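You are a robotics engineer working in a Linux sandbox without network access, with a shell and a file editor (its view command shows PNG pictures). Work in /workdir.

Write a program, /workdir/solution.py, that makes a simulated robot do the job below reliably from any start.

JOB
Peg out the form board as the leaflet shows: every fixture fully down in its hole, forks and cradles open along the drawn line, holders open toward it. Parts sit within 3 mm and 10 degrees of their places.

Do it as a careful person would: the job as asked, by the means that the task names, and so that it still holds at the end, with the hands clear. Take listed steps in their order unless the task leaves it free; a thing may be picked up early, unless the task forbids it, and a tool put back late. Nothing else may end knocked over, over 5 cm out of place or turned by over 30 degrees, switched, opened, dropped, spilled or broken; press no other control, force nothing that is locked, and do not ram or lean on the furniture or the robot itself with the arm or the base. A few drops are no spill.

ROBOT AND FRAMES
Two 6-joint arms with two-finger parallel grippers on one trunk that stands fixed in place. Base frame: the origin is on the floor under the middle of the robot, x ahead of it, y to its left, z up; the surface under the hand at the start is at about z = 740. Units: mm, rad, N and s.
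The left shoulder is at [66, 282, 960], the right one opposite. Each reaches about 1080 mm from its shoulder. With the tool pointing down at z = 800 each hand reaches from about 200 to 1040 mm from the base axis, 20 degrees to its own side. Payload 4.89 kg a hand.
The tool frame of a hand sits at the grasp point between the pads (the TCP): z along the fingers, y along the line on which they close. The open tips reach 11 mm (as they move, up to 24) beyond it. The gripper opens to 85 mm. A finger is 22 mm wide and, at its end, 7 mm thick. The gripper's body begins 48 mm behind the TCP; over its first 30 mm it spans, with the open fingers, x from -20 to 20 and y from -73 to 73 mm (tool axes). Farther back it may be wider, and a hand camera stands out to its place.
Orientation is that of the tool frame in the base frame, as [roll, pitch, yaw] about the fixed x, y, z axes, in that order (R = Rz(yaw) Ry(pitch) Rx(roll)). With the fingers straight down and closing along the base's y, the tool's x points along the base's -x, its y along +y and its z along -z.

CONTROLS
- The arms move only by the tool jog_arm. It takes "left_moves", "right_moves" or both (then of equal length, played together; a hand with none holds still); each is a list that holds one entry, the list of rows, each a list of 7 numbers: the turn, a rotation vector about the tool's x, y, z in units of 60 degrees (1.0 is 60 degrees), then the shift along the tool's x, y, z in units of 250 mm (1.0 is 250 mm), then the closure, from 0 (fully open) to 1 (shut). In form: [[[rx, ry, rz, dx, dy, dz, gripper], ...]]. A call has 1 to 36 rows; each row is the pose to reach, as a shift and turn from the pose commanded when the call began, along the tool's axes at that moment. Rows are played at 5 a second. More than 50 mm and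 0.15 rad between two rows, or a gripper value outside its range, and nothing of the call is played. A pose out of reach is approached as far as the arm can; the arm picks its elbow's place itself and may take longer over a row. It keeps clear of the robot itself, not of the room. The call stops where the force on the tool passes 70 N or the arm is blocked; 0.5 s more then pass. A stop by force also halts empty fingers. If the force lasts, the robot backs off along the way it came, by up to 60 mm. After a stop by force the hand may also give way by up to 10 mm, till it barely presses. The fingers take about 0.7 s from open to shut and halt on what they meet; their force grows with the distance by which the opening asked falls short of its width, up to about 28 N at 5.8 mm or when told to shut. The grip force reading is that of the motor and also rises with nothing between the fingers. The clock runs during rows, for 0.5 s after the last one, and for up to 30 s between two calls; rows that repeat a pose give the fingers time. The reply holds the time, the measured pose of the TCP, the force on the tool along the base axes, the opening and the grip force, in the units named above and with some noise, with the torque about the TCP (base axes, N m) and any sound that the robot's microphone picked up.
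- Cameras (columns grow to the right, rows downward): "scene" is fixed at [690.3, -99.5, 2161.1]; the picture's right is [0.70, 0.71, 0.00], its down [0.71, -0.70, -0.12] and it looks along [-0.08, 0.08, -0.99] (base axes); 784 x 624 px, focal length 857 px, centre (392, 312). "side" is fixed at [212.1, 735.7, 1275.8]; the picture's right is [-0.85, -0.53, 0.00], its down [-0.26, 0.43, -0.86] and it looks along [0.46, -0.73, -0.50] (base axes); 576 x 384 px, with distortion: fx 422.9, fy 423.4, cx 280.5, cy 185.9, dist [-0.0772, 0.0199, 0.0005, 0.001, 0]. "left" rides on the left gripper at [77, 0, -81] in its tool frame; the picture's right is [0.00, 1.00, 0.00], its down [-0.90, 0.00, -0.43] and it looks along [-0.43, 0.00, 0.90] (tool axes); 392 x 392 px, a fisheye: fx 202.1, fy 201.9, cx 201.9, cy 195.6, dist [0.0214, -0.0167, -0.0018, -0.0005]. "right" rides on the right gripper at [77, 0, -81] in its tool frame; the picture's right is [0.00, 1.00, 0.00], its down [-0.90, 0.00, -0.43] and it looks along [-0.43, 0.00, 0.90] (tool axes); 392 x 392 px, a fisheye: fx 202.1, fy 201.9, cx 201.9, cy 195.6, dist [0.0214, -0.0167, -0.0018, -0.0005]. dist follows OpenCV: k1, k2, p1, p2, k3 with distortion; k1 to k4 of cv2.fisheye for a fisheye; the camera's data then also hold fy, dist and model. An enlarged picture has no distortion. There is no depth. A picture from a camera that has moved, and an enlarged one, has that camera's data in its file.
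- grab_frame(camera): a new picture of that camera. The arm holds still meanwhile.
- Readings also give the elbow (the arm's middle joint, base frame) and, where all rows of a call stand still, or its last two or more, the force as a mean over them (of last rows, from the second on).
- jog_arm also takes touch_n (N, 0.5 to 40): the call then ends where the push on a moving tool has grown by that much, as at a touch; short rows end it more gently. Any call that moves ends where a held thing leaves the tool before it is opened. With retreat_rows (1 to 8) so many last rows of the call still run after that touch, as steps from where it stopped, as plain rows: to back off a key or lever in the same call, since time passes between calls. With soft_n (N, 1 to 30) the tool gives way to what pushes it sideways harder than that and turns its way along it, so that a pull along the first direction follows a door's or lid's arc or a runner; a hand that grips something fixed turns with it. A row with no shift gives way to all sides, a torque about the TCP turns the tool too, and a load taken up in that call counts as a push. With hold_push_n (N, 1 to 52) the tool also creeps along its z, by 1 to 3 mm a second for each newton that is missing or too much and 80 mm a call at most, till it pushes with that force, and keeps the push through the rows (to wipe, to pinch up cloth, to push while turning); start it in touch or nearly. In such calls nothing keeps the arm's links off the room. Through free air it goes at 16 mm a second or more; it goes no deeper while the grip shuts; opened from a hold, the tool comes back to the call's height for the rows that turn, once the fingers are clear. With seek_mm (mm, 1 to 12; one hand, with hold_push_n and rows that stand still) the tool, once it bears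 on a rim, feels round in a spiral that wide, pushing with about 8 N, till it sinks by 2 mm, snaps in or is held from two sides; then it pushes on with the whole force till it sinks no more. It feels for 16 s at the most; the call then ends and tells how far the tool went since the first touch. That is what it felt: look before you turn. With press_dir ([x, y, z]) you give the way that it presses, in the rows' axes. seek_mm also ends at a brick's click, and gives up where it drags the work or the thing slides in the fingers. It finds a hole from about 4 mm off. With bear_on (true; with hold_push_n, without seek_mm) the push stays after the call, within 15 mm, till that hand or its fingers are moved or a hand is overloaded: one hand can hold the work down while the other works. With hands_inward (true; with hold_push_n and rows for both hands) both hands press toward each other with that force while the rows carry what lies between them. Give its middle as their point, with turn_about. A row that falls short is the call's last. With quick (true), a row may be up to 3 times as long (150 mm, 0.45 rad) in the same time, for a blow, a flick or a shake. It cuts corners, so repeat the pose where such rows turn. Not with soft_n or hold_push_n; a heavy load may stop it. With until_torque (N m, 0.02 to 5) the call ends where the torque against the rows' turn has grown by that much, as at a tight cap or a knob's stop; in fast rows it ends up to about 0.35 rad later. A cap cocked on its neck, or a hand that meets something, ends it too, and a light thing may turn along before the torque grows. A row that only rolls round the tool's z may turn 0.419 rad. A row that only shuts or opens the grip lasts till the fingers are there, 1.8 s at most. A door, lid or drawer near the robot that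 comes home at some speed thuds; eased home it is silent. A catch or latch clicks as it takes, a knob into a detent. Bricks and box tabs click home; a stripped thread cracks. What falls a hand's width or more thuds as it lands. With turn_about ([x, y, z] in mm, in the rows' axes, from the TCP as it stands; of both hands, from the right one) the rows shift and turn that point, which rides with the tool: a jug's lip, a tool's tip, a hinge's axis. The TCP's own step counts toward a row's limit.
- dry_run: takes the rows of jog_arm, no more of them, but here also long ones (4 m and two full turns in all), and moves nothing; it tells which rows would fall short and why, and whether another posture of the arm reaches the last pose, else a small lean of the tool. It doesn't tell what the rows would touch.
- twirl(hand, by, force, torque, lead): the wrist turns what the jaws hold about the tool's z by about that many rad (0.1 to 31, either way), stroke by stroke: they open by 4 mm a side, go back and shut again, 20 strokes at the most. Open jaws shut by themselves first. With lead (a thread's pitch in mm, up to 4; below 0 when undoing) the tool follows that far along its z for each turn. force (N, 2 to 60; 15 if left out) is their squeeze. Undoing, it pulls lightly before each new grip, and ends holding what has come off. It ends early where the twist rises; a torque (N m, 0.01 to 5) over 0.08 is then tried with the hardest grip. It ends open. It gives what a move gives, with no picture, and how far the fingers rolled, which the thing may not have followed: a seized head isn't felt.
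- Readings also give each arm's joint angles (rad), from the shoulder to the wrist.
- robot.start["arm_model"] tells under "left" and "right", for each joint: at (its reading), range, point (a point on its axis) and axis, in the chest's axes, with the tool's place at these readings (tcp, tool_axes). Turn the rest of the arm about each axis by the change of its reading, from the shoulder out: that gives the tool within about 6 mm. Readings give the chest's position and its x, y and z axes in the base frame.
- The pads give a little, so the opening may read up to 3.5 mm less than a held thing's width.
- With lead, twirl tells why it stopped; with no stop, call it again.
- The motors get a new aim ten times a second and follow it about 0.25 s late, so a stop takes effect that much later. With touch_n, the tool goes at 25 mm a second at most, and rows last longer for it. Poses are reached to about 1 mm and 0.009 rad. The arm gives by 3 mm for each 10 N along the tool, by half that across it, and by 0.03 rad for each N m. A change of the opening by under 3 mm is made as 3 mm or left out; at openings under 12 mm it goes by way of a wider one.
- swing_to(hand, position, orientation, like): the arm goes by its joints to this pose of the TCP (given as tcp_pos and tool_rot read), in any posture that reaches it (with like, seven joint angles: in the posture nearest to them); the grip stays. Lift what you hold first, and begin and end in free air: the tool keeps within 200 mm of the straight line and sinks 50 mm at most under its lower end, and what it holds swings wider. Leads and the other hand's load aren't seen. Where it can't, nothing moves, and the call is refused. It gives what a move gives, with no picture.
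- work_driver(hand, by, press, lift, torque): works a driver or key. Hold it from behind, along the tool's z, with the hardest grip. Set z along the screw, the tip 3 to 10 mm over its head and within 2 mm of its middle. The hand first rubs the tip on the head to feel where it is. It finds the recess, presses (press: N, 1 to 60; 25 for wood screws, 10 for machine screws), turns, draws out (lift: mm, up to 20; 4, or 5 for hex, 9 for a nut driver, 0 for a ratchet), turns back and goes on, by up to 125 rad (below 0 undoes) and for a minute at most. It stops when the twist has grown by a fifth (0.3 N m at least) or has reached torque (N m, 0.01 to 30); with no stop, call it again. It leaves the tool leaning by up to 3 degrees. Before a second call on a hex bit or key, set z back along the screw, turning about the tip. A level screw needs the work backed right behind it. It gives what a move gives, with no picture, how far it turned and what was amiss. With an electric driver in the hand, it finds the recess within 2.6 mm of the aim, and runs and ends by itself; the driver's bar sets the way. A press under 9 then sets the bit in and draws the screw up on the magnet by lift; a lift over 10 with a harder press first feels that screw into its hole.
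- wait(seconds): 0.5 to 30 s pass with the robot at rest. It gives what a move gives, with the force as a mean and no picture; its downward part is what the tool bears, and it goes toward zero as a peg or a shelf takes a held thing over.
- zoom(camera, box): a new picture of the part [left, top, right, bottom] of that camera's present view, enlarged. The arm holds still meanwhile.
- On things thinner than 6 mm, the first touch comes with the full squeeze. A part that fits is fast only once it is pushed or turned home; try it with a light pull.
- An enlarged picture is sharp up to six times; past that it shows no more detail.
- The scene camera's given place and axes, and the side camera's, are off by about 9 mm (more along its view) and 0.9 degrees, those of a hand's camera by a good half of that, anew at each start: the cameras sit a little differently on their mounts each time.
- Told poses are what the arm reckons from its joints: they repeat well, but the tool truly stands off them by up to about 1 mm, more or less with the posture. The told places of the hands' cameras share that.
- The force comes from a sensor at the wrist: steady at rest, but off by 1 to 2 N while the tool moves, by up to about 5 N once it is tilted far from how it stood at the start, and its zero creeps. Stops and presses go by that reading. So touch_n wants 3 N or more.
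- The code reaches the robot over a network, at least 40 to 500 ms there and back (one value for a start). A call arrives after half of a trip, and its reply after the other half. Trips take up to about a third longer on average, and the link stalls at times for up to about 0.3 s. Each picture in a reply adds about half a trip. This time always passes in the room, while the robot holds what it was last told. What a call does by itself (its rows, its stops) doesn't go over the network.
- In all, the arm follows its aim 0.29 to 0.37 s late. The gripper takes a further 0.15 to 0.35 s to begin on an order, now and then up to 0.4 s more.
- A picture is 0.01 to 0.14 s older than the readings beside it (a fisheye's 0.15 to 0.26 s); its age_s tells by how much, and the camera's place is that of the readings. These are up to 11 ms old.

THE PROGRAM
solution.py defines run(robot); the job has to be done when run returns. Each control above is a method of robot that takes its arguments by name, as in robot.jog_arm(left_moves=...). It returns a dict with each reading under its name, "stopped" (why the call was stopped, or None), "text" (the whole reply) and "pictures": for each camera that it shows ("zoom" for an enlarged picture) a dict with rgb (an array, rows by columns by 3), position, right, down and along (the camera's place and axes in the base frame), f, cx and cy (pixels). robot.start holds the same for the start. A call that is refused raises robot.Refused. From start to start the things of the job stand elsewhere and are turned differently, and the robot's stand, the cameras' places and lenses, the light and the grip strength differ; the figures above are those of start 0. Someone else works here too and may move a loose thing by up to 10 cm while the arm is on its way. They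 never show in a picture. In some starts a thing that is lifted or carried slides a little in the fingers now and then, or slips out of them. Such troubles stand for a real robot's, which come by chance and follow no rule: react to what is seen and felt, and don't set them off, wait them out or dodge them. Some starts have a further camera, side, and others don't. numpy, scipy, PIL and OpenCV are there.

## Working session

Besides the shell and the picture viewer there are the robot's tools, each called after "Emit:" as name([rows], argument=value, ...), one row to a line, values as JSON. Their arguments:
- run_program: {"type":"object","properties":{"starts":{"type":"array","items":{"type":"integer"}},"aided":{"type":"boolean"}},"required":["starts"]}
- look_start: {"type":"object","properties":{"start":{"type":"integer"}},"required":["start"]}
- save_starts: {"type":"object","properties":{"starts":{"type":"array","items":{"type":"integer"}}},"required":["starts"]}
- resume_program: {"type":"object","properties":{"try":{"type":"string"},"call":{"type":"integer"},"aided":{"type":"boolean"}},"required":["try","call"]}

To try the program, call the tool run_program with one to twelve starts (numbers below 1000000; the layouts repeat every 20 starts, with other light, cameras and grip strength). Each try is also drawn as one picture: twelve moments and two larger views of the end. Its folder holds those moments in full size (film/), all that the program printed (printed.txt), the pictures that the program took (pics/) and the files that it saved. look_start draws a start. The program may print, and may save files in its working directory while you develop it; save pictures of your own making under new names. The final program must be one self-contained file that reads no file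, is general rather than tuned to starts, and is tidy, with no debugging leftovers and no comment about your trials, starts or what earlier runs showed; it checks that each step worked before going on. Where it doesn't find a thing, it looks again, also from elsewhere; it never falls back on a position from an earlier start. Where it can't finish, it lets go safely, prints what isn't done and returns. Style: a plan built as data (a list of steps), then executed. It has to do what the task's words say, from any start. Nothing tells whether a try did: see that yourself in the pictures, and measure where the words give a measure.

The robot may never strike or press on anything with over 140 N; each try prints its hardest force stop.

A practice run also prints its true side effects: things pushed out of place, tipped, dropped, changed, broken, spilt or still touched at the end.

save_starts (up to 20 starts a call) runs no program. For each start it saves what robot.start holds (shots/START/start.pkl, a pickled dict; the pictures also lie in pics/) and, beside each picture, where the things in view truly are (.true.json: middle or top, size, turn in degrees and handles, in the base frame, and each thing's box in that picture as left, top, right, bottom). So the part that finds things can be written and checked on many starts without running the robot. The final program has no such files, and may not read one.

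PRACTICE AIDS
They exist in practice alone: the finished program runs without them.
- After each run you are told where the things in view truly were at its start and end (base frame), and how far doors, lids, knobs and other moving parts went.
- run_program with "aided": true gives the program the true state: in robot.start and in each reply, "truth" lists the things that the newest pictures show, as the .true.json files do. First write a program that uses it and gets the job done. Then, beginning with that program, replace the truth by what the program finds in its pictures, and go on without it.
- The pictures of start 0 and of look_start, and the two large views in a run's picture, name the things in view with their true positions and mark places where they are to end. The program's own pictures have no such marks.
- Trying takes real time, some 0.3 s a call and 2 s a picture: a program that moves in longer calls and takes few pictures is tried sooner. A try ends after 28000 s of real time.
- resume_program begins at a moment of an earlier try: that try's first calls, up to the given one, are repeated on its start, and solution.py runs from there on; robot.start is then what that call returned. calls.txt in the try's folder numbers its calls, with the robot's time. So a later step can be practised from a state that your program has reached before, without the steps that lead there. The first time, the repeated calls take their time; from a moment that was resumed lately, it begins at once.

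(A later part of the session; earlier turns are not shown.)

Emit:
run_program(starts=[2,3,4,5,6,7,8,9,10], aided=true)

```text
start 2: the program ran to its end; ended at 137 s after 107 calls; force stops 0; side effects: none; picture: runs/010_start2/film.png
truly, at the start (base frame, mm): form board middle [655.0, -20.0, 749.0], turned -90.0 degrees; plug holder middle [536.0, 207.0, 761.0], turned -128.0 degrees; plug holder middle [688.0, 413.0, 751.0], turned 95.0 degrees; plug holder middle [685.0, 226.0, 770.0], turned -90.0 degrees; switch holder middle [579.0, 183.0, 757.0], turned -3.0 degrees; switch holder middle [778.0, 401.0, 751.0], turned -111.0 degrees; switch holder middle [741.0, 276.0, 770.0], turned -180.0 degrees; ferrite cradle middle [573.0, 275.0, 768.0], turned -90.0 degrees; ferrite cradle middle [729.0, 184.0, 754.0], turned 175.0 degrees; corner post middle [498.0, -360.0, 750.0], turned -89.0 degrees; corner post middle [774.0, -233.0, 766.0], turned 8.0 degrees; corner post middle [627.0, -315.0, 776.0], turned -90.0 degrees; corner post middle [575.0, -397.0, 766.0], turned -61.0 degrees; routing fork middle [683.0, -365.0, 777.0], turned -90.0 degrees; routing fork middle [739.0, -315.0, 777.0], turned 0.0 degrees; routing fork middle [571.0, -315.0, 777.0], turned -90.0 degrees
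truly, at the end (base frame, mm): form board middle [655.0, -20.0, 749.0], turned -90.0 degrees; plug holder middle [536.0, 207.0, 761.0], turned -128.0 degrees; plug holder middle [688.0, 413.0, 751.0], turned 95.0 degrees; plug holder middle [685.0, 226.0, 770.0], turned -90.0 degrees; switch holder middle [579.0, 183.0, 757.0], turned -3.0 degrees; switch holder middle [778.0, 401.0, 751.0], turned -111.0 degrees; switch holder middle [741.0, 276.0, 770.0], turned -180.0 degrees; ferrite cradle middle [573.0, 275.0, 768.0], turned -90.0 degrees; ferrite cradle middle [729.0, 184.0, 754.0], turned 175.0 degrees; corner post middle [498.0, -360.0, 750.0], turned -89.0 degrees; corner post middle [774.0, -233.0, 766.0], turned 8.0 degrees; corner post middle [627.0, -315.0, 776.0], turned -90.0 degrees; corner post middle [575.0, -397.0, 766.0], turned -61.0 degrees; routing fork middle [683.0, -365.0, 777.0], turned -90.0 degrees; routing fork middle [739.0, -315.0, 777.0], turned 0.0 degrees; routing fork middle [571.0, -315.0, 777.0], turned -90.0 degrees

start 3: the program ran to its end; ended at 145 s after 105 calls; force stops 0; side effects: none; picture: runs/010_start3/film.png
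truly, at the start (base frame, mm): form board middle [605.0, -70.0, 749.0], turned -90.0 degrees; plug holder middle [676.0, 308.0, 761.0], turned -44.0 degrees; plug holder middle [487.0, 149.0, 761.0], turned -167.0 degrees; plug holder middle [635.0, 162.0, 770.0], turned -94.0 degrees; switch holder middle [555.0, 308.0, 761.0], turned -49.0 degrees; switch holder middle [494.0, 309.0, 761.0], turned 86.0 degrees; switch holder middle [571.0, 333.0, 751.0], turned -25.0 degrees; ferrite cradle middle [527.0, 219.0, 768.0], turned -94.0 degrees; ferrite cradle middle [580.0, 166.0, 768.0], turned -4.0 degrees; corner post middle [514.0, -453.0, 750.0], turned -76.0 degrees; corner post middle [584.0, -448.0, 766.0], turned -85.0 degrees; corner post middle [623.0, -448.0, 766.0], turned -112.0 degrees; corner post middle [485.0, -336.0, 766.0], turned -96.0 degrees; routing fork middle [633.0, -415.0, 777.0], turned -90.0 degrees; routing fork middle [689.0, -365.0, 777.0], turned 0.0 degrees; routing fork middle [521.0, -365.0, 777.0], turned -90.0 degrees
truly, at the end (base frame, mm): form board middle [605.0, -70.0, 749.0], turned -90.0 degrees; plug holder middle [676.0, 308.0, 761.0], turned -44.0 degrees; plug holder middle [487.0, 149.0, 761.0], turned -167.0 degrees; plug holder middle [635.0, 162.0, 770.0], turned -94.0 degrees; switch holder middle [555.0, 308.0, 761.0], turned -49.0 degrees; switch holder middle [494.0, 309.0, 761.0], turned 86.0 degrees; switch holder middle [571.0, 333.0, 751.0], turned -25.0 degrees; ferrite cradle middle [527.0, 219.0, 768.0], turned -94.0 degrees; ferrite cradle middle [580.0, 166.0, 768.0], turned -4.0 degrees; corner post middle [514.0, -453.0, 750.0], turned -76.0 degrees; corner post middle [584.0, -448.0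, 766.0], turned -85.0 degrees; corner post middle [623.0, -448.0, 766.0], turned -112.0 degrees; corner post middle [485.0, -336.0, 766.0], turned -96.0 degrees; routing fork middle [633.0, -415.0, 777.0], turned -90.0 degrees; routing fork middle [689.0, -365.0, 777.0], turned 0.0 degrees; routing fork middle [521.0, -365.0, 777.0], turned -90.0 degrees

start 4: the program ran to its end; ended at 156 s after 104 calls; force stops 0; side effects: none; picture: runs/010_start4/film.png
truly, at the start (base frame, mm): form board middle [655.0, 30.0, 749.0], turned -90.0 degrees; plug holder middle [621.0, 455.0, 751.0], turned -113.0 degrees; plug holder middle [695.0, 442.0, 750.0], turned 11.0 degrees; plug holder middle [738.0, 241.0, 761.0], turned 72.0 degrees; switch holder middle [536.0, 266.0, 761.0], turned 176.0 degrees; switch holder middle [827.0, 400.0, 754.0], turned -77.0 degrees; switch holder middle [739.0, 325.0, 770.0], turned -180.0 degrees; ferrite cradle middle [502.0, 337.0, 750.0], turned -104.0 degrees; ferrite cradle middle [627.0, 375.0, 768.0], turned 175.0 degrees; corner post middle [577.0, -210.0, 775.0], turned -91.0 degrees; corner post middle [684.0, -348.0, 766.0], turned -103.0 degrees; corner post middle [632.0, -262.0, 775.0], turned -91.0 degrees; corner post middle [689.0, -213.0, 775.0], turned -1.0 degrees; routing fork middle [687.0, -313.0, 777.0], turned -91.0 degrees; routing fork middle [744.0, -264.0, 777.0], turned -1.0 degrees; routing fork middle [576.0, -260.0, 777.0], turned -91.0 degrees
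truly, at the end (base frame, mm): form board middle [655.0, 30.0, 749.0], turned -90.0 degrees; plug holder middle [621.0, 455.0, 751.0], turned -113.0 degrees; plug holder middle [695.0, 442.0, 750.0], turned 11.0 degrees; plug holder middle [738.0, 241.0, 761.0], turned 72.0 degrees; switch holder middle [536.0, 266.0, 761.0], turned 176.0 degrees; switch holder middle [827.0, 400.0, 754.0], turned -77.0 degrees; switch holder middle [739.0, 325.0, 770.0], turned -180.0 degrees; ferrite cradle middle [502.0, 337.0, 750.0], turned -104.0 degrees; ferrite cradle middle [627.0, 375.0, 768.0], turned 175.0 degrees; corner post middle [577.0, -210.0, 775.0], turned -91.0 degrees; corner post middle [684.0, -348.0, 766.0], turned -103.0 degrees; corner post middle [632.0, -262.0, 775.0], turned -91.0 degrees; corner post middle [689.0, -213.0, 775.0], turned -1.0 degrees; routing fork middle [687.0, -313.0, 777.0], turned -91.0 degrees; routing fork middle [744.0, -264.0, 777.0], turned -1.0 degrees; routing fork middle [576.0, -260.0, 777.0], turned -91.0 degrees

start 5: the program ran to its end; ended at 138 s after 100 calls; force stops 0; side effects: none; picture: runs/010_start5/film.png
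truly, at the start (base frame, mm): form board middle [755.0, 80.0, 749.0], turned -90.0 degrees; plug holder middle [671.0, 425.0, 770.0], turned -90.0 degrees; plug holder middle [805.0, 493.0, 750.0], turned -152.0 degrees; plug holder middle [783.0, 325.0, 770.0], turned -90.0 degrees; switch holder middle [769.0, 281.0, 754.0], turned -111.0 degrees; switch holder middle [762.0, 494.0, 751.0], turned 73.0 degrees; switch holder middle [874.0, 301.0, 761.0], turned -12.0 degrees; ferrite cradle middle [584.0, 364.0, 753.0], turned 28.0 degrees; ferrite cradle middle [914.0, 364.0, 750.0], turned -115.0 degrees; corner post middle [851.0, -299.0, 766.0], turned 91.0 degrees; corner post middle [671.0, -265.0, 775.0], turned 0.0 degrees; corner post middle [727.0, -215.0, 775.0], turned -90.0 degrees; corner post middle [783.0, -165.0, 775.0], turned 0.0 degrees; routing fork middle [783.0, -265.0, 777.0], turned -90.0 degrees; routing fork middle [839.0, -215.0, 777.0], turned 0.0 degrees; routing fork middle [671.0, -215.0, 777.0], turned -90.0 degrees
truly, at the end (base frame, mm): form board middle [755.0, 80.0, 749.0], turned -90.0 degrees; plug holder middle [671.0, 425.0, 770.0], turned -90.0 degrees; plug holder middle [805.0, 493.0, 750.0], turned -152.0 degrees; plug holder middle [783.0, 325.0, 770.0], turned -90.0 degrees; switch holder middle [769.0, 281.0, 754.0], turned -111.0 degrees; switch holder middle [762.0, 494.0, 751.0], turned 73.0 degrees; switch holder middle [874.0, 301.0, 761.0], turned -12.0 degrees; ferrite cradle middle [584.0, 364.0, 753.0], turned 28.0 degrees; ferrite cradle middle [914.0, 364.0, 750.0], turned -115.0 degrees; corner post middle [851.0, -299.0, 766.0], turned 91.0 degrees; corner post middle [671.0, -265.0, 775.0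], turned 0.0 degrees; corner post middle [727.0, -215.0, 775.0], turned -90.0 degrees; corner post middle [783.0, -165.0, 775.0], turned 0.0 degrees; routing fork middle [783.0, -265.0, 777.0], turned -90.0 degrees; routing fork middle [839.0, -215.0, 777.0], turned 0.0 degrees; routing fork middle [671.0, -215.0, 777.0], turned -90.0 degrees

start 6: the program ran to its end; ended at 139 s after 105 calls; force stops 0; side effects: none; picture: runs/010_start6/film.png
truly, at the start (base frame, mm): form board middle [755.0, 30.0, 749.0], turned -90.0 degrees; plug holder middle [732.0, 452.0, 751.0], turned 62.0 degrees; plug holder middle [727.0, 325.0, 770.0], turned 0.0 degrees; plug holder middle [783.0, 275.0, 770.0], turned -90.0 degrees; switch holder middle [692.0, 234.0, 756.0], turned 111.0 degrees; switch holder middle [763.0, 456.0, 751.0], turned -112.0 degrees; switch holder middle [917.0, 395.0, 754.0], turned 104.0 degrees; ferrite cradle middle [912.0, 294.0, 753.0], turned 28.0 degrees; ferrite cradle middle [604.0, 354.0, 753.0], turned -168.0 degrees; corner post middle [671.0, -215.0, 775.0], turned -90.0 degrees; corner post middle [671.0, -315.0, 775.0], turned 0.0 degrees; corner post middle [727.0, -265.0, 775.0], turned -90.0 degrees; corner post middle [855.0, -181.0, 766.0], turned 6.0 degrees; routing fork middle [783.0, -315.0, 777.0], turned -90.0 degrees; routing fork middle [839.0, -265.0, 777.0], turned 0.0 degrees; routing fork middle [671.0, -265.0, 777.0], turned -90.0 degrees
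truly, at the end (base frame, mm): form board middle [755.0, 30.0, 749.0], turned -90.0 degrees; plug holder middle [732.0, 452.0, 751.0], turned 62.0 degrees; plug holder middle [727.0, 325.0, 770.0], turned 0.0 degrees; plug holder middle [783.0, 275.0, 770.0], turned -90.0 degrees; switch holder middle [692.0, 234.0, 756.0], turned 111.0 degrees; switch holder middle [763.0, 456.0, 751.0], turned -112.0 degrees; switch holder middle [917.0, 395.0, 754.0], turned 104.0 degrees; ferrite cradle middle [912.0, 294.0, 753.0], turned 28.0 degrees; ferrite cradle middle [604.0, 354.0, 753.0], turned -168.0 degrees; corner post middle [671.0, -215.0, 775.0], turned -90.0 degrees; corner post middle [671.0, -315.0, 775.0], turned 0.0 degrees; corner post middle [727.0, -265.0, 775.0], turned -90.0 degrees; corner post middle [855.0, -181.0, 766.0], turned 6.0 degrees; routing fork middle [783.0, -315.0, 777.0], turned -90.0 degrees; routing fork middle [839.0, -265.0, 777.0], turned 0.0 degrees; routing fork middle [671.0, -265.0, 777.0], turned -90.0 degrees

start 7: the program ran to its end; ended at 138 s after 106 calls; force stops 0; side effects: none; picture: runs/010_start7/film.png
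truly, at the start (base frame, mm): form board middle [705.0, 30.0, 749.0], turned -90.0 degrees; plug holder middle [638.0, 464.0, 751.0], turned -71.0 degrees; plug holder middle [824.0, 333.0, 761.0], turned 44.0 degrees; plug holder middle [733.0, 275.0, 770.0], turned -90.0 degrees; switch holder middle [621.0, 275.0, 770.0], turned -180.0 degrees; switch holder middle [807.0, 232.0, 756.0], turned 91.0 degrees; switch holder middle [793.0, 462.0, 754.0], turned 171.0 degrees; ferrite cradle middle [621.0, 325.0, 768.0], turned -90.0 degrees; ferrite cradle middle [677.0, 275.0, 768.0], turned 0.0 degrees; corner post middle [644.0, -166.0, 757.0], turned 96.0 degrees; corner post middle [621.0, -315.0, 776.0], turned 0.0 degrees; corner post middle [677.0, -265.0, 776.0], turned -90.0 degrees; corner post middle [769.0, -166.0, 757.0], turned -84.0 degrees; routing fork middle [733.0, -315.0, 777.0], turned -90.0 degrees; routing fork middle [789.0, -265.0, 777.0], turned 0.0 degrees; routing fork middle [621.0, -265.0, 777.0], turned -90.0 degrees
truly, at the end (base frame, mm): form board middle [705.0, 30.0, 749.0], turned -90.0 degrees; plug holder middle [638.0, 464.0, 751.0], turned -71.0 degrees; plug holder middle [824.0, 333.0, 761.0], turned 44.0 degrees; plug holder middle [733.0, 275.0, 770.0], turned -90.0 degrees; switch holder middle [621.0, 275.0, 770.0], turned -180.0 degrees; switch holder middle [807.0, 232.0, 756.0], turned 91.0 degrees; switch holder middle [793.0, 462.0, 754.0], turned 171.0 degrees; ferrite cradle middle [621.0, 325.0, 768.0], turned -90.0 degrees; ferrite cradle middle [677.0, 275.0, 768.0], turned 0.0 degrees; corner post middle [644.0, -166.0, 757.0], turned 96.0 degrees; corner post middle [621.0, -315.0, 776.0], turned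 0.0 degrees; corner post middle [677.0, -265.0, 776.0], turned -90.0 degrees; corner post middle [769.0, -166.0, 757.0], turned -84.0 degrees; routing fork middle [733.0, -315.0, 777.0], turned -90.0 degrees; routing fork middle [789.0, -265.0, 777.0], turned 0.0 degrees; routing fork middle [621.0, -265.0, 777.0], turned -90.0 degrees

start 8: the program ran to its end; ended at 161 s after 104 calls; force stops 0; side effects: none; picture: runs/010_start8/film.png
truly, at the start (base frame, mm): form board middle [705.0, 30.0, 749.0], turned -90.0 degrees; plug holder middle [621.0, 375.0, 770.0], turned -90.0 degrees; plug holder middle [677.0, 325.0, 770.0], turned 0.0 degrees; plug holder middle [825.0, 372.0, 761.0], turned -56.0 degrees; switch holder middle [621.0, 275.0, 770.0], turned 180.0 degrees; switch holder middle [868.0, 243.0, 754.0], turned 95.0 degrees; switch holder middle [722.0, 431.0, 751.0], turned -168.0 degrees; ferrite cradle middle [621.0, 325.0, 768.0], turned -90.0 degrees; ferrite cradle middle [709.0, 232.0, 750.0], turned 65.0 degrees; corner post middle [627.0, -183.0, 766.0], turned 77.0 degrees; corner post middle [589.0, -334.0, 766.0], turned 110.0 degrees; corner post middle [677.0, -265.0, 775.0], turned -90.0 degrees; corner post middle [733.0, -215.0, 775.0], turned 0.0 degrees; routing fork middle [733.0, -315.0, 777.0], turned -90.0 degrees; routing fork middle [789.0, -265.0, 777.0], turned 0.0 degrees; routing fork middle [621.0, -265.0, 777.0], turned -90.0 degrees
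truly, at the end (base frame, mm): form board middle [705.0, 30.0, 749.0], turned -90.0 degrees; plug holder middle [621.0, 375.0, 770.0], turned -90.0 degrees; plug holder middle [677.0, 325.0, 770.0], turned 0.0 degrees; plug holder middle [825.0, 372.0, 761.0], turned -56.0 degrees; switch holder middle [621.0, 275.0, 770.0], turned 180.0 degrees; switch holder middle [868.0, 243.0, 754.0], turned 95.0 degrees; switch holder middle [722.0, 431.0, 751.0], turned -168.0 degrees; ferrite cradle middle [621.0, 325.0, 768.0], turned -90.0 degrees; ferrite cradle middle [709.0, 232.0, 750.0], turned 65.0 degrees; corner post middle [627.0, -183.0, 766.0], turned 77.0 degrees; corner post middle [589.0, -334.0, 766.0], turned 110.0 degrees; corner post middle [677.0, -265.0, 775.0], turned -90.0 degrees; corner post middle [733.0, -215.0, 775.0], turned 0.0 degrees; routing fork middle [733.0, -315.0, 777.0], turned -90.0 degrees; routing fork middle [789.0, -265.0, 777.0], turned 0.0 degrees; routing fork middle [621.0, -265.0, 777.0], turned -90.0 degrees

start 9: the program ran to its end; ended at 150 s after 106 calls; force stops 0; side effects: none; picture: runs/010_start9/film.png
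truly, at the start (base frame, mm): form board middle [605.0, 80.0, 749.0], turned -90.0 degrees; plug holder middle [486.0, 447.0, 761.0], turned -89.0 degrees; plug holder middle [577.0, 375.0, 770.0], turned 0.0 degrees; plug holder middle [726.0, 299.0, 751.0], turned -92.0 degrees; switch holder middle [633.0, 375.0, 770.0], turned -95.0 degrees; switch holder middle [657.0, 489.0, 754.0], turned -171.0 degrees; switch holder middle [689.0, 375.0, 770.0], turned -180.0 degrees; ferrite cradle middle [521.0, 375.0, 768.0], turned -90.0 degrees; ferrite cradle middle [588.0, 505.0, 753.0], turned 100.0 degrees; corner post middle [495.0, -116.0, 757.0], turned -176.0 degrees; corner post middle [701.0, -126.0, 757.0], turned -61.0 degrees; corner post middle [577.0, -215.0, 776.0], turned -90.0 degrees; corner post middle [805.0, -209.0, 766.0], turned 42.0 degrees; routing fork middle [633.0, -265.0, 777.0], turned -90.0 degrees; routing fork middle [689.0, -215.0, 777.0], turned 0.0 degrees; routing fork middle [521.0, -215.0, 777.0], turned -90.0 degrees
truly, at the end (base frame, mm): form board middle [605.0, 80.0, 749.0], turned -90.0 degrees; plug holder middle [486.0, 447.0, 761.0], turned -89.0 degrees; plug holder middle [577.0, 375.0, 770.0], turned 0.0 degrees; plug holder middle [726.0, 299.0, 751.0], turned -92.0 degrees; switch holder middle [633.0, 375.0, 770.0], turned -95.0 degrees; switch holder middle [657.0, 489.0, 754.0], turned -171.0 degrees; switch holder middle [689.0, 375.0, 770.0], turned -180.0 degrees; ferrite cradle middle [521.0, 375.0, 768.0], turned -90.0 degrees; ferrite cradle middle [588.0, 505.0, 753.0], turned 100.0 degrees; corner post middle [495.0, -116.0, 757.0], turned -176.0 degrees; corner post middle [701.0, -126.0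, 757.0], turned -61.0 degrees; corner post middle [577.0, -215.0, 776.0], turned -90.0 degrees; corner post middle [805.0, -209.0, 766.0], turned 42.0 degrees; routing fork middle [633.0, -265.0, 777.0], turned -90.0 degrees; routing fork middle [689.0, -215.0, 777.0], turned 0.0 degrees; routing fork middle [521.0, -215.0, 777.0], turned -90.0 degrees

start 10: the program ran to its end; ended at 135 s after 101 calls; force stops 0; side effects: none; picture: runs/010_start10/film.png
truly, at the start (base frame, mm): form board middle [755.0, -20.0, 749.0], turned -90.0 degrees; plug holder middle [925.0, 283.0, 751.0], turned 36.0 degrees; plug holder middle [842.0, 182.0, 756.0], turned 90.0 degrees; plug holder middle [783.0, 276.0, 770.0], turned 85.0 degrees; switch holder middle [671.0, 225.0, 770.0], turned -180.0 degrees; switch holder middle [783.0, 325.0, 770.0], turned -90.0 degrees; switch holder middle [715.0, 396.0, 754.0], turned 10.0 degrees; ferrite cradle middle [671.0, 275.0, 768.0], turned -90.0 degrees; ferrite cradle middle [739.0, 184.0, 750.0], turned -114.0 degrees; corner post middle [661.0, -266.0, 775.0], turned -92.0 degrees; corner post middle [757.0, -448.0, 750.0], turned 6.0 degrees; corner post middle [715.0, -318.0, 776.0], turned -92.0 degrees; corner post middle [773.0, -270.0, 775.0], turned -2.0 degrees; routing fork middle [770.0, -370.0, 777.0], turned -92.0 degrees; routing fork middle [827.0, -322.0, 777.0], turned -2.0 degrees; routing fork middle [660.0, -316.0, 777.0], turned -92.0 degrees
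truly, at the end (base frame, mm): form board middle [755.0, -20.0, 749.0], turned -90.0 degrees; plug holder middle [925.0, 283.0, 751.0], turned 36.0 degrees; plug holder middle [842.0, 182.0, 756.0], turned 90.0 degrees; plug holder middle [783.0, 276.0, 770.0], turned 85.0 degrees; switch holder middle [671.0, 225.0, 770.0], turned -180.0 degrees; switch holder middle [783.0, 325.0, 770.0], turned -90.0 degrees; switch holder middle [715.0, 396.0, 754.0], turned 10.0 degrees; ferrite cradle middle [671.0, 275.0, 768.0], turned -90.0 degrees; ferrite cradle middle [739.0, 184.0, 750.0], turned -114.0 degrees; corner post middle [661.0, -266.0, 775.0], turned -92.0 degrees; corner post middle [757.0, -448.0, 750.0], turned 6.0 degrees; corner post middle [715.0, -318.0, 776.0], turned -92.0 degrees; corner post middle [773.0, -270.0, 775.0], turned -2.0 degrees; routing fork middle [770.0, -370.0, 777.0], turned -92.0 degrees; routing fork middle [827.0, -322.0, 777.0], turned -2.0 degrees; routing fork middle [660.0, -316.0, 777.0], turned -92.0 degrees
```

Emit:
run_program(starts=[11,12,13,14,15,16,17,18,19], aided=true)

```text
start 11: the program ran to its end; ended at 160 s after 104 calls; force stops 0; side effects: none; picture: runs/011_start11/film.png
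truly, at the start (base frame, mm): form board middle [655.0, -70.0, 749.0], turned -90.0 degrees; plug holder middle [642.0, 356.0, 750.0], turned 2.0 degrees; plug holder middle [628.0, 225.0, 770.0], turned 7.0 degrees; plug holder middle [727.0, 135.0, 750.0], turned 173.0 degrees; switch holder middle [578.0, 168.0, 770.0], turned -173.0 degrees; switch holder middle [790.0, 280.0, 751.0], turned -32.0 degrees; switch holder middle [739.0, 238.0, 770.0], turned -173.0 degrees; ferrite cradle middle [822.0, 174.0, 750.0], turned -81.0 degrees; ferrite cradle middle [634.0, 175.0, 768.0], turned 7.0 degrees; corner post middle [725.0, -281.0, 766.0], turned 67.0 degrees; corner post middle [537.0, -363.0, 766.0], turned -99.0 degrees; corner post middle [774.0, -393.0, 766.0], turned 121.0 degrees; corner post middle [683.0, -315.0, 775.0], turned 0.0 degrees; routing fork middle [683.0, -415.0, 777.0], turned -90.0 degrees; routing fork middle [739.0, -365.0, 777.0], turned 0.0 degrees; routing fork middle [571.0, -365.0, 777.0], turned -90.0 degrees
truly, at the end (base frame, mm): form board middle [655.0, -70.0, 749.0], turned -90.0 degrees; plug holder middle [642.0, 356.0, 750.0], turned 2.0 degrees; plug holder middle [628.0, 225.0, 770.0], turned 7.0 degrees; plug holder middle [727.0, 135.0, 750.0], turned 173.0 degrees; switch holder middle [578.0, 168.0, 770.0], turned -173.0 degrees; switch holder middle [790.0, 280.0, 751.0], turned -32.0 degrees; switch holder middle [739.0, 238.0, 770.0], turned -173.0 degrees; ferrite cradle middle [822.0, 174.0, 750.0], turned -81.0 degrees; ferrite cradle middle [634.0, 175.0, 768.0], turned 7.0 degrees; corner post middle [725.0, -281.0, 766.0], turned 67.0 degrees; corner post middle [537.0, -363.0, 766.0], turned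 -99.0 degrees; corner post middle [774.0, -393.0, 766.0], turned 121.0 degrees; corner post middle [683.0, -315.0, 775.0], turned 0.0 degrees; routing fork middle [683.0, -415.0, 777.0], turned -90.0 degrees; routing fork middle [739.0, -365.0, 777.0], turned 0.0 degrees; routing fork middle [571.0, -365.0, 777.0], turned -90.0 degrees

start 12: the program ran to its end; ended at 126 s after 104 calls; force stops 0; side effects: none; picture: runs/011_start12/film.png
truly, at the start (base frame, mm): form board middle [655.0, -20.0, 749.0], turned -90.0 degrees; plug holder middle [710.0, 407.0, 750.0], turned 179.0 degrees; plug holder middle [627.0, 275.0, 770.0], turned 0.0 degrees; plug holder middle [683.0, 225.0, 770.0], turned -90.0 degrees; switch holder middle [571.0, 225.0, 770.0], turned 180.0 degrees; switch holder middle [809.0, 228.0, 754.0], turned -125.0 degrees; switch holder middle [807.0, 264.0, 751.0], turned -8.0 degrees; ferrite cradle middle [571.0, 275.0, 768.0], turned -90.0 degrees; ferrite cradle middle [627.0, 225.0, 768.0], turned 0.0 degrees; corner post middle [637.0, -397.0, 766.0], turned 100.0 degrees; corner post middle [571.0, -365.0, 775.0], turned 0.0 degrees; corner post middle [669.0, -233.0, 766.0], turned 53.0 degrees; corner post middle [773.0, -251.0, 766.0], turned -18.0 degrees; routing fork middle [683.0, -365.0, 777.0], turned -90.0 degrees; routing fork middle [739.0, -315.0, 777.0], turned 0.0 degrees; routing fork middle [571.0, -315.0, 777.0], turned -90.0 degrees
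truly, at the end (base frame, mm): form board middle [655.0, -20.0, 749.0], turned -90.0 degrees; plug holder middle [710.0, 407.0, 750.0], turned 179.0 degrees; plug holder middle [627.0, 275.0, 770.0], turned 0.0 degrees; plug holder middle [683.0, 225.0, 770.0], turned -90.0 degrees; switch holder middle [571.0, 225.0, 770.0], turned 180.0 degrees; switch holder middle [809.0, 228.0, 754.0], turned -125.0 degrees; switch holder middle [807.0, 264.0, 751.0], turned -8.0 degrees; ferrite cradle middle [571.0, 275.0, 768.0], turned -90.0 degrees; ferrite cradle middle [627.0, 225.0, 768.0], turned 0.0 degrees; corner post middle [637.0, -397.0, 766.0], turned 100.0 degrees; corner post middle [571.0, -365.0, 775.0], turned 0.0 degrees; corner post middle [669.0, -233.0, 766.0], turned 53.0 degrees; corner post middle [773.0, -251.0, 766.0], turned -18.0 degrees; routing fork middle [683.0, -365.0, 777.0], turned -90.0 degrees; routing fork middle [739.0, -315.0, 777.0], turned 0.0 degrees; routing fork middle [571.0, -315.0, 777.0], turned -90.0 degrees

start 13: the program ran to its end; ended at 131 s after 104 calls; force stops 0; side effects: none; picture: runs/011_start13/film.png
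truly, at the start (base frame, mm): form board middle [605.0, -20.0, 749.0], turned -90.0 degrees; plug holder middle [521.0, 325.0, 770.0], turned -90.0 degrees; plug holder middle [577.0, 275.0, 770.0], turned 0.0 degrees; plug holder middle [622.0, 182.0, 755.0], turned 1.0 degrees; switch holder middle [466.0, 184.0, 751.0], turned -144.0 degrees; switch holder middle [633.0, 325.0, 770.0], turned -90.0 degrees; switch holder middle [708.0, 182.0, 756.0], turned 90.0 degrees; ferrite cradle middle [577.0, 391.0, 753.0], turned -66.0 degrees; ferrite cradle middle [577.0, 225.0, 768.0], turned 0.0 degrees; corner post middle [521.0, -265.0, 775.0], turned -90.0 degrees; corner post middle [521.0, -365.0, 775.0], turned 0.0 degrees; corner post middle [485.0, -300.0, 766.0], turned 31.0 degrees; corner post middle [633.0, -265.0, 775.0], turned 0.0 degrees; routing fork middle [633.0, -365.0, 777.0], turned -90.0 degrees; routing fork middle [689.0, -315.0, 777.0], turned 0.0 degrees; routing fork middle [521.0, -315.0, 777.0], turned -90.0 degrees
truly, at the end (base frame, mm): form board middle [605.0, -20.0, 749.0], turned -90.0 degrees; plug holder middle [521.0, 325.0, 770.0], turned -90.0 degrees; plug holder middle [577.0, 275.0, 770.0], turned 0.0 degrees; plug holder middle [622.0, 182.0, 755.0], turned 1.0 degrees; switch holder middle [466.0, 184.0, 751.0], turned -144.0 degrees; switch holder middle [633.0, 325.0, 770.0], turned -90.0 degrees; switch holder middle [708.0, 182.0, 756.0], turned 90.0 degrees; ferrite cradle middle [577.0, 391.0, 753.0], turned -66.0 degrees; ferrite cradle middle [577.0, 225.0, 768.0], turned 0.0 degrees; corner post middle [521.0, -265.0, 775.0], turned -90.0 degrees; corner post middle [521.0, -365.0, 775.0], turned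 0.0 degrees; corner post middle [485.0, -300.0, 766.0], turned 31.0 degrees; corner post middle [633.0, -265.0, 775.0], turned 0.0 degrees; routing fork middle [633.0, -365.0, 777.0], turned -90.0 degrees; routing fork middle [689.0, -315.0, 777.0], turned 0.0 degrees; routing fork middle [521.0, -315.0, 777.0], turned -90.0 degrees

start 14: the program ran to its end; ended at 154 s after 104 calls; force stops 0; side effects: none; picture: runs/011_start14/film.png
truly, at the start (base frame, mm): form board middle [605.0, -70.0, 749.0], turned -90.0 degrees; plug holder middle [438.0, 266.0, 751.0], turned 6.0 degrees; plug holder middle [577.0, 225.0, 770.0], turned 0.0 degrees; plug holder middle [451.0, 192.0, 751.0], turned -7.0 degrees; switch holder middle [703.0, 307.0, 761.0], turned 87.0 degrees; switch holder middle [610.0, 339.0, 754.0], turned 6.0 degrees; switch holder middle [689.0, 225.0, 770.0], turned 180.0 degrees; ferrite cradle middle [578.0, 358.0, 753.0], turned -111.0 degrees; ferrite cradle middle [576.0, 135.0, 750.0], turned 62.0 degrees; corner post middle [758.0, -280.0, 750.0], turned -67.0 degrees; corner post middle [535.0, -449.0, 766.0], turned -132.0 degrees; corner post middle [725.0, -404.0, 766.0], turned 0.0 degrees; corner post middle [518.0, -282.0, 766.0], turned 53.0 degrees; routing fork middle [633.0, -415.0, 777.0], turned -90.0 degrees; routing fork middle [689.0, -365.0, 777.0], turned 0.0 degrees; routing fork middle [521.0, -365.0, 777.0], turned -90.0 degrees
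truly, at the end (base frame, mm): form board middle [605.0, -70.0, 749.0], turned -90.0 degrees; plug holder middle [438.0, 266.0, 751.0], turned 6.0 degrees; plug holder middle [577.0, 225.0, 770.0], turned 0.0 degrees; plug holder middle [451.0, 192.0, 751.0], turned -7.0 degrees; switch holder middle [703.0, 307.0, 761.0], turned 87.0 degrees; switch holder middle [610.0, 339.0, 754.0], turned 6.0 degrees; switch holder middle [689.0, 225.0, 770.0], turned 180.0 degrees; ferrite cradle middle [578.0, 358.0, 753.0], turned -111.0 degrees; ferrite cradle middle [576.0, 135.0, 750.0], turned 62.0 degrees; corner post middle [758.0, -280.0, 750.0], turned -67.0 degrees; corner post middle [535.0, -449.0, 766.0], turned -132.0 degrees; corner post middle [725.0, -404.0, 766.0], turned 0.0 degrees; corner post middle [518.0, -282.0, 766.0], turned 53.0 degrees; routing fork middle [633.0, -415.0, 777.0], turned -90.0 degrees; routing fork middle [689.0, -365.0, 777.0], turned 0.0 degrees; routing fork middle [521.0, -365.0, 777.0], turned -90.0 degrees

start 15: the program ran to its end; ended at 133 s after 108 calls; force stops 0; side effects: none; picture: runs/011_start15/film.png
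truly, at the start (base frame, mm): form board middle [655.0, -70.0, 749.0], turned -90.0 degrees; plug holder middle [718.0, 132.0, 756.0], turned -90.0 degrees; plug holder middle [627.0, 225.0, 770.0], turned 0.0 degrees; plug holder middle [760.0, 132.0, 756.0], turned 90.0 degrees; switch holder middle [584.0, 131.0, 756.0], turned -90.0 degrees; switch holder middle [497.0, 286.0, 754.0], turned 56.0 degrees; switch holder middle [803.0, 281.0, 754.0], turned -95.0 degrees; ferrite cradle middle [571.0, 225.0, 768.0], turned -90.0 degrees; ferrite cradle middle [627.0, 175.0, 768.0], turned 0.0 degrees; corner post middle [538.0, -281.0, 766.0], turned -22.0 degrees; corner post middle [571.0, -415.0, 776.0], turned 0.0 degrees; corner post middle [684.0, -266.0, 757.0], turned 0.0 degrees; corner post middle [719.0, -284.0, 766.0], turned 163.0 degrees; routing fork middle [683.0, -415.0, 777.0], turned -90.0 degrees; routing fork middle [739.0, -365.0, 777.0], turned 0.0 degrees; routing fork middle [571.0, -365.0, 777.0], turned -90.0 degrees
truly, at the end (base frame, mm): form board middle [655.0, -70.0, 749.0], turned -90.0 degrees; plug holder middle [718.0, 132.0, 756.0], turned -90.0 degrees; plug holder middle [627.0, 225.0, 770.0], turned 0.0 degrees; plug holder middle [760.0, 132.0, 756.0], turned 90.0 degrees; switch holder middle [584.0, 131.0, 756.0], turned -90.0 degrees; switch holder middle [497.0, 286.0, 754.0], turned 56.0 degrees; switch holder middle [803.0, 281.0, 754.0], turned -95.0 degrees; ferrite cradle middle [571.0, 225.0, 768.0], turned -90.0 degrees; ferrite cradle middle [627.0, 175.0, 768.0], turned 0.0 degrees; corner post middle [538.0, -281.0, 766.0], turned -22.0 degrees; corner post middle [571.0, -415.0, 776.0], turned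 0.0 degrees; corner post middle [684.0, -266.0, 757.0], turned 0.0 degrees; corner post middle [719.0, -284.0, 766.0], turned 163.0 degrees; routing fork middle [683.0, -415.0, 777.0], turned -90.0 degrees; routing fork middle [739.0, -365.0, 777.0], turned 0.0 degrees; routing fork middle [571.0, -365.0, 777.0], turned -90.0 degrees

start 16: the program ran to its end; ended at 125 s after 108 calls; force stops 0; side effects: none; picture: runs/011_start16/film.png
truly, at the start (base frame, mm): form board middle [705.0, 30.0, 749.0], turned -90.0 degrees; plug holder middle [574.0, 403.0, 750.0], turned -116.0 degrees; plug holder middle [682.0, 339.0, 770.0], turned -7.0 degrees; plug holder middle [732.0, 283.0, 770.0], turned -97.0 degrees; switch holder middle [613.0, 253.0, 761.0], turned 28.0 degrees; switch holder middle [744.0, 382.0, 770.0], turned -97.0 degrees; switch holder middle [835.0, 243.0, 751.0], turned 23.0 degrees; ferrite cradle middle [627.0, 346.0, 768.0], turned -97.0 degrees; ferrite cradle middle [811.0, 444.0, 750.0], turned 6.0 degrees; corner post middle [587.0, -196.0, 766.0], turned -76.0 degrees; corner post middle [546.0, -321.0, 750.0], turned 78.0 degrees; corner post middle [739.0, -350.0, 766.0], turned -74.0 degrees; corner post middle [659.0, -347.0, 766.0], turned 12.0 degrees; routing fork middle [738.0, -305.0, 777.0], turned -91.0 degrees; routing fork middle [794.0, -256.0, 777.0], turned -1.0 degrees; routing fork middle [626.0, -254.0, 777.0], turned -91.0 degrees
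truly, at the end (base frame, mm): form board middle [705.0, 30.0, 749.0], turned -90.0 degrees; plug holder middle [574.0, 403.0, 750.0], turned -116.0 degrees; plug holder middle [682.0, 339.0, 770.0], turned -7.0 degrees; plug holder middle [732.0, 283.0, 770.0], turned -97.0 degrees; switch holder middle [613.0, 253.0, 761.0], turned 28.0 degrees; switch holder middle [744.0, 382.0, 770.0], turned -97.0 degrees; switch holder middle [835.0, 243.0, 751.0], turned 23.0 degrees; ferrite cradle middle [627.0, 346.0, 768.0], turned -97.0 degrees; ferrite cradle middle [811.0, 444.0, 750.0], turned 6.0 degrees; corner post middle [587.0, -196.0, 766.0], turned -76.0 degrees; corner post middle [546.0, -321.0, 750.0], turned 78.0 degrees; corner post middle [739.0, -350.0, 766.0], turned -74.0 degrees; corner post middle [659.0, -347.0, 766.0], turned 12.0 degrees; routing fork middle [738.0, -305.0, 777.0], turned -91.0 degrees; routing fork middle [794.0, -256.0, 777.0], turned -1.0 degrees; routing fork middle [626.0, -254.0, 777.0], turned -91.0 degrees

start 17: the program ran to its end; ended at 144 s after 104 calls; force stops 0; side effects: none; picture: runs/011_start17/film.png
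truly, at the start (base frame, mm): form board middle [605.0, -20.0, 749.0], turned -90.0 degrees; plug holder middle [521.0, 325.0, 770.0], turned -90.0 degrees; plug holder middle [577.0, 275.0, 770.0], turned 0.0 degrees; plug holder middle [633.0, 225.0, 770.0], turned -90.0 degrees; switch holder middle [487.0, 198.0, 761.0], turned 137.0 degrees; switch holder middle [644.0, 410.0, 751.0], turned 129.0 degrees; switch holder middle [676.0, 391.0, 751.0], turned -78.0 degrees; ferrite cradle middle [521.0, 275.0, 768.0], turned -90.0 degrees; ferrite cradle middle [610.0, 397.0, 750.0], turned -151.0 degrees; corner post middle [523.0, -260.0, 775.0], turned -92.0 degrees; corner post middle [519.0, -359.0, 775.0], turned -2.0 degrees; corner post middle [577.0, -312.0, 775.0], turned -92.0 degrees; corner post middle [635.0, -264.0, 775.0], turned -2.0 degrees; routing fork middle [631.0, -364.0, 777.0], turned -92.0 degrees; routing fork middle [689.0, -317.0, 777.0], turned -2.0 degrees; routing fork middle [521.0, -309.0, 777.0], turned -92.0 degrees
truly, at the end (base frame, mm): form board middle [605.0, -20.0, 749.0], turned -90.0 degrees; plug holder middle [521.0, 325.0, 770.0], turned -90.0 degrees; plug holder middle [577.0, 275.0, 770.0], turned 0.0 degrees; plug holder middle [633.0, 225.0, 770.0], turned -90.0 degrees; switch holder middle [487.0, 198.0, 761.0], turned 137.0 degrees; switch holder middle [644.0, 410.0, 751.0], turned 129.0 degrees; switch holder middle [676.0, 391.0, 751.0], turned -78.0 degrees; ferrite cradle middle [521.0, 275.0, 768.0], turned -90.0 degrees; ferrite cradle middle [610.0, 397.0, 750.0], turned -151.0 degrees; corner post middle [523.0, -260.0, 775.0], turned -92.0 degrees; corner post middle [519.0, -359.0, 775.0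], turned -2.0 degrees; corner post middle [577.0, -312.0, 775.0], turned -92.0 degrees; corner post middle [635.0, -264.0, 775.0], turned -2.0 degrees; routing fork middle [631.0, -364.0, 777.0], turned -92.0 degrees; routing fork middle [689.0, -317.0, 777.0], turned -2.0 degrees; routing fork middle [521.0, -309.0, 777.0], turned -92.0 degrees

start 18: the program ran to its end; ended at 150 s after 107 calls; force stops 0; side effects: none; picture: runs/011_start18/film.png
truly, at the start (base frame, mm): form board middle [655.0, -20.0, 749.0], turned -90.0 degrees; plug holder middle [571.0, 325.0, 770.0], turned -90.0 degrees; plug holder middle [536.0, 254.0, 761.0], turned 173.0 degrees; plug holder middle [683.0, 225.0, 770.0], turned -90.0 degrees; switch holder middle [571.0, 225.0, 770.0], turned -180.0 degrees; switch holder middle [825.0, 344.0, 751.0], turned -178.0 degrees; switch holder middle [739.0, 275.0, 770.0], turned -180.0 degrees; ferrite cradle middle [571.0, 275.0, 768.0], turned -90.0 degrees; ferrite cradle middle [772.0, 200.0, 759.0], turned 41.0 degrees; corner post middle [537.0, -237.0, 766.0], turned -136.0 degrees; corner post middle [571.0, -365.0, 776.0], turned 0.0 degrees; corner post middle [627.0, -315.0, 776.0], turned -90.0 degrees; corner post middle [806.0, -274.0, 750.0], turned 88.0 degrees; routing fork middle [683.0, -365.0, 777.0], turned -90.0 degrees; routing fork middle [739.0, -315.0, 777.0], turned 0.0 degrees; routing fork middle [571.0, -315.0, 777.0], turned -90.0 degrees
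truly, at the end (base frame, mm): form board middle [655.0, -20.0, 749.0], turned -90.0 degrees; plug holder middle [571.0, 325.0, 770.0], turned -90.0 degrees; plug holder middle [536.0, 254.0, 761.0], turned 173.0 degrees; plug holder middle [683.0, 225.0, 770.0], turned -90.0 degrees; switch holder middle [571.0, 225.0, 770.0], turned -180.0 degrees; switch holder middle [825.0, 344.0, 751.0], turned -178.0 degrees; switch holder middle [739.0, 275.0, 770.0], turned -180.0 degrees; ferrite cradle middle [571.0, 275.0, 768.0], turned -90.0 degrees; ferrite cradle middle [772.0, 200.0, 759.0], turned 41.0 degrees; corner post middle [537.0, -237.0, 766.0], turned -136.0 degrees; corner post middle [571.0, -365.0, 776.0], turned 0.0 degrees; corner post middle [627.0, -315.0, 776.0], turned -90.0 degrees; corner post middle [806.0, -274.0, 750.0], turned 88.0 degrees; routing fork middle [683.0, -365.0, 777.0], turned -90.0 degrees; routing fork middle [739.0, -315.0, 777.0], turned 0.0 degrees; routing fork middle [571.0, -315.0, 777.0], turned -90.0 degrees

start 19: the program ran to its end; ended at 127 s after 104 calls; force stops 0; side effects: none; picture: runs/011_start19/film.png
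truly, at the start (base frame, mm): form board middle [605.0, -70.0, 749.0], turned -90.0 degrees; plug holder middle [587.0, 365.0, 751.0], turned -83.0 degrees; plug holder middle [577.0, 225.0, 770.0], turned 0.0 degrees; plug holder middle [633.0, 175.0, 770.0], turned -90.0 degrees; switch holder middle [439.0, 185.0, 754.0], turned 88.0 degrees; switch holder middle [500.0, 348.0, 751.0], turned 98.0 degrees; switch holder middle [754.0, 176.0, 751.0], turned 24.0 degrees; ferrite cradle middle [706.0, 133.0, 754.0], turned 75.0 degrees; ferrite cradle middle [577.0, 175.0, 768.0], turned 0.0 degrees; corner post middle [439.0, -308.0, 750.0], turned 87.0 degrees; corner post middle [486.0, -447.0, 766.0], turned -175.0 degrees; corner post middle [577.0, -365.0, 776.0], turned -90.0 degrees; corner post middle [739.0, -321.0, 756.0], turned -88.0 degrees; routing fork middle [633.0, -415.0, 777.0], turned -90.0 degrees; routing fork middle [689.0, -365.0, 777.0], turned 0.0 degrees; routing fork middle [521.0, -365.0, 777.0], turned -90.0 degrees
truly, at the end (base frame, mm): form board middle [605.0, -70.0, 749.0], turned -90.0 degrees; plug holder middle [587.0, 365.0, 751.0], turned -83.0 degrees; plug holder middle [577.0, 225.0, 770.0], turned 0.0 degrees; plug holder middle [633.0, 175.0, 770.0], turned -90.0 degrees; switch holder middle [439.0, 185.0, 754.0], turned 88.0 degrees; switch holder middle [500.0, 348.0, 751.0], turned 98.0 degrees; switch holder middle [754.0, 176.0, 751.0], turned 24.0 degrees; ferrite cradle middle [706.0, 133.0, 754.0], turned 75.0 degrees; ferrite cradle middle [577.0, 175.0, 768.0], turned 0.0 degrees; corner post middle [439.0, -308.0, 750.0], turned 87.0 degrees; corner post middle [486.0, -447.0, 766.0], turned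 -175.0 degrees; corner post middle [577.0, -365.0, 776.0], turned -90.0 degrees; corner post middle [739.0, -321.0, 756.0], turned -88.0 degrees; routing fork middle [633.0, -415.0, 777.0], turned -90.0 degrees; routing fork middle [689.0, -365.0, 777.0], turned 0.0 degrees; routing fork middle [521.0, -365.0, 777.0], turned -90.0 degrees
```

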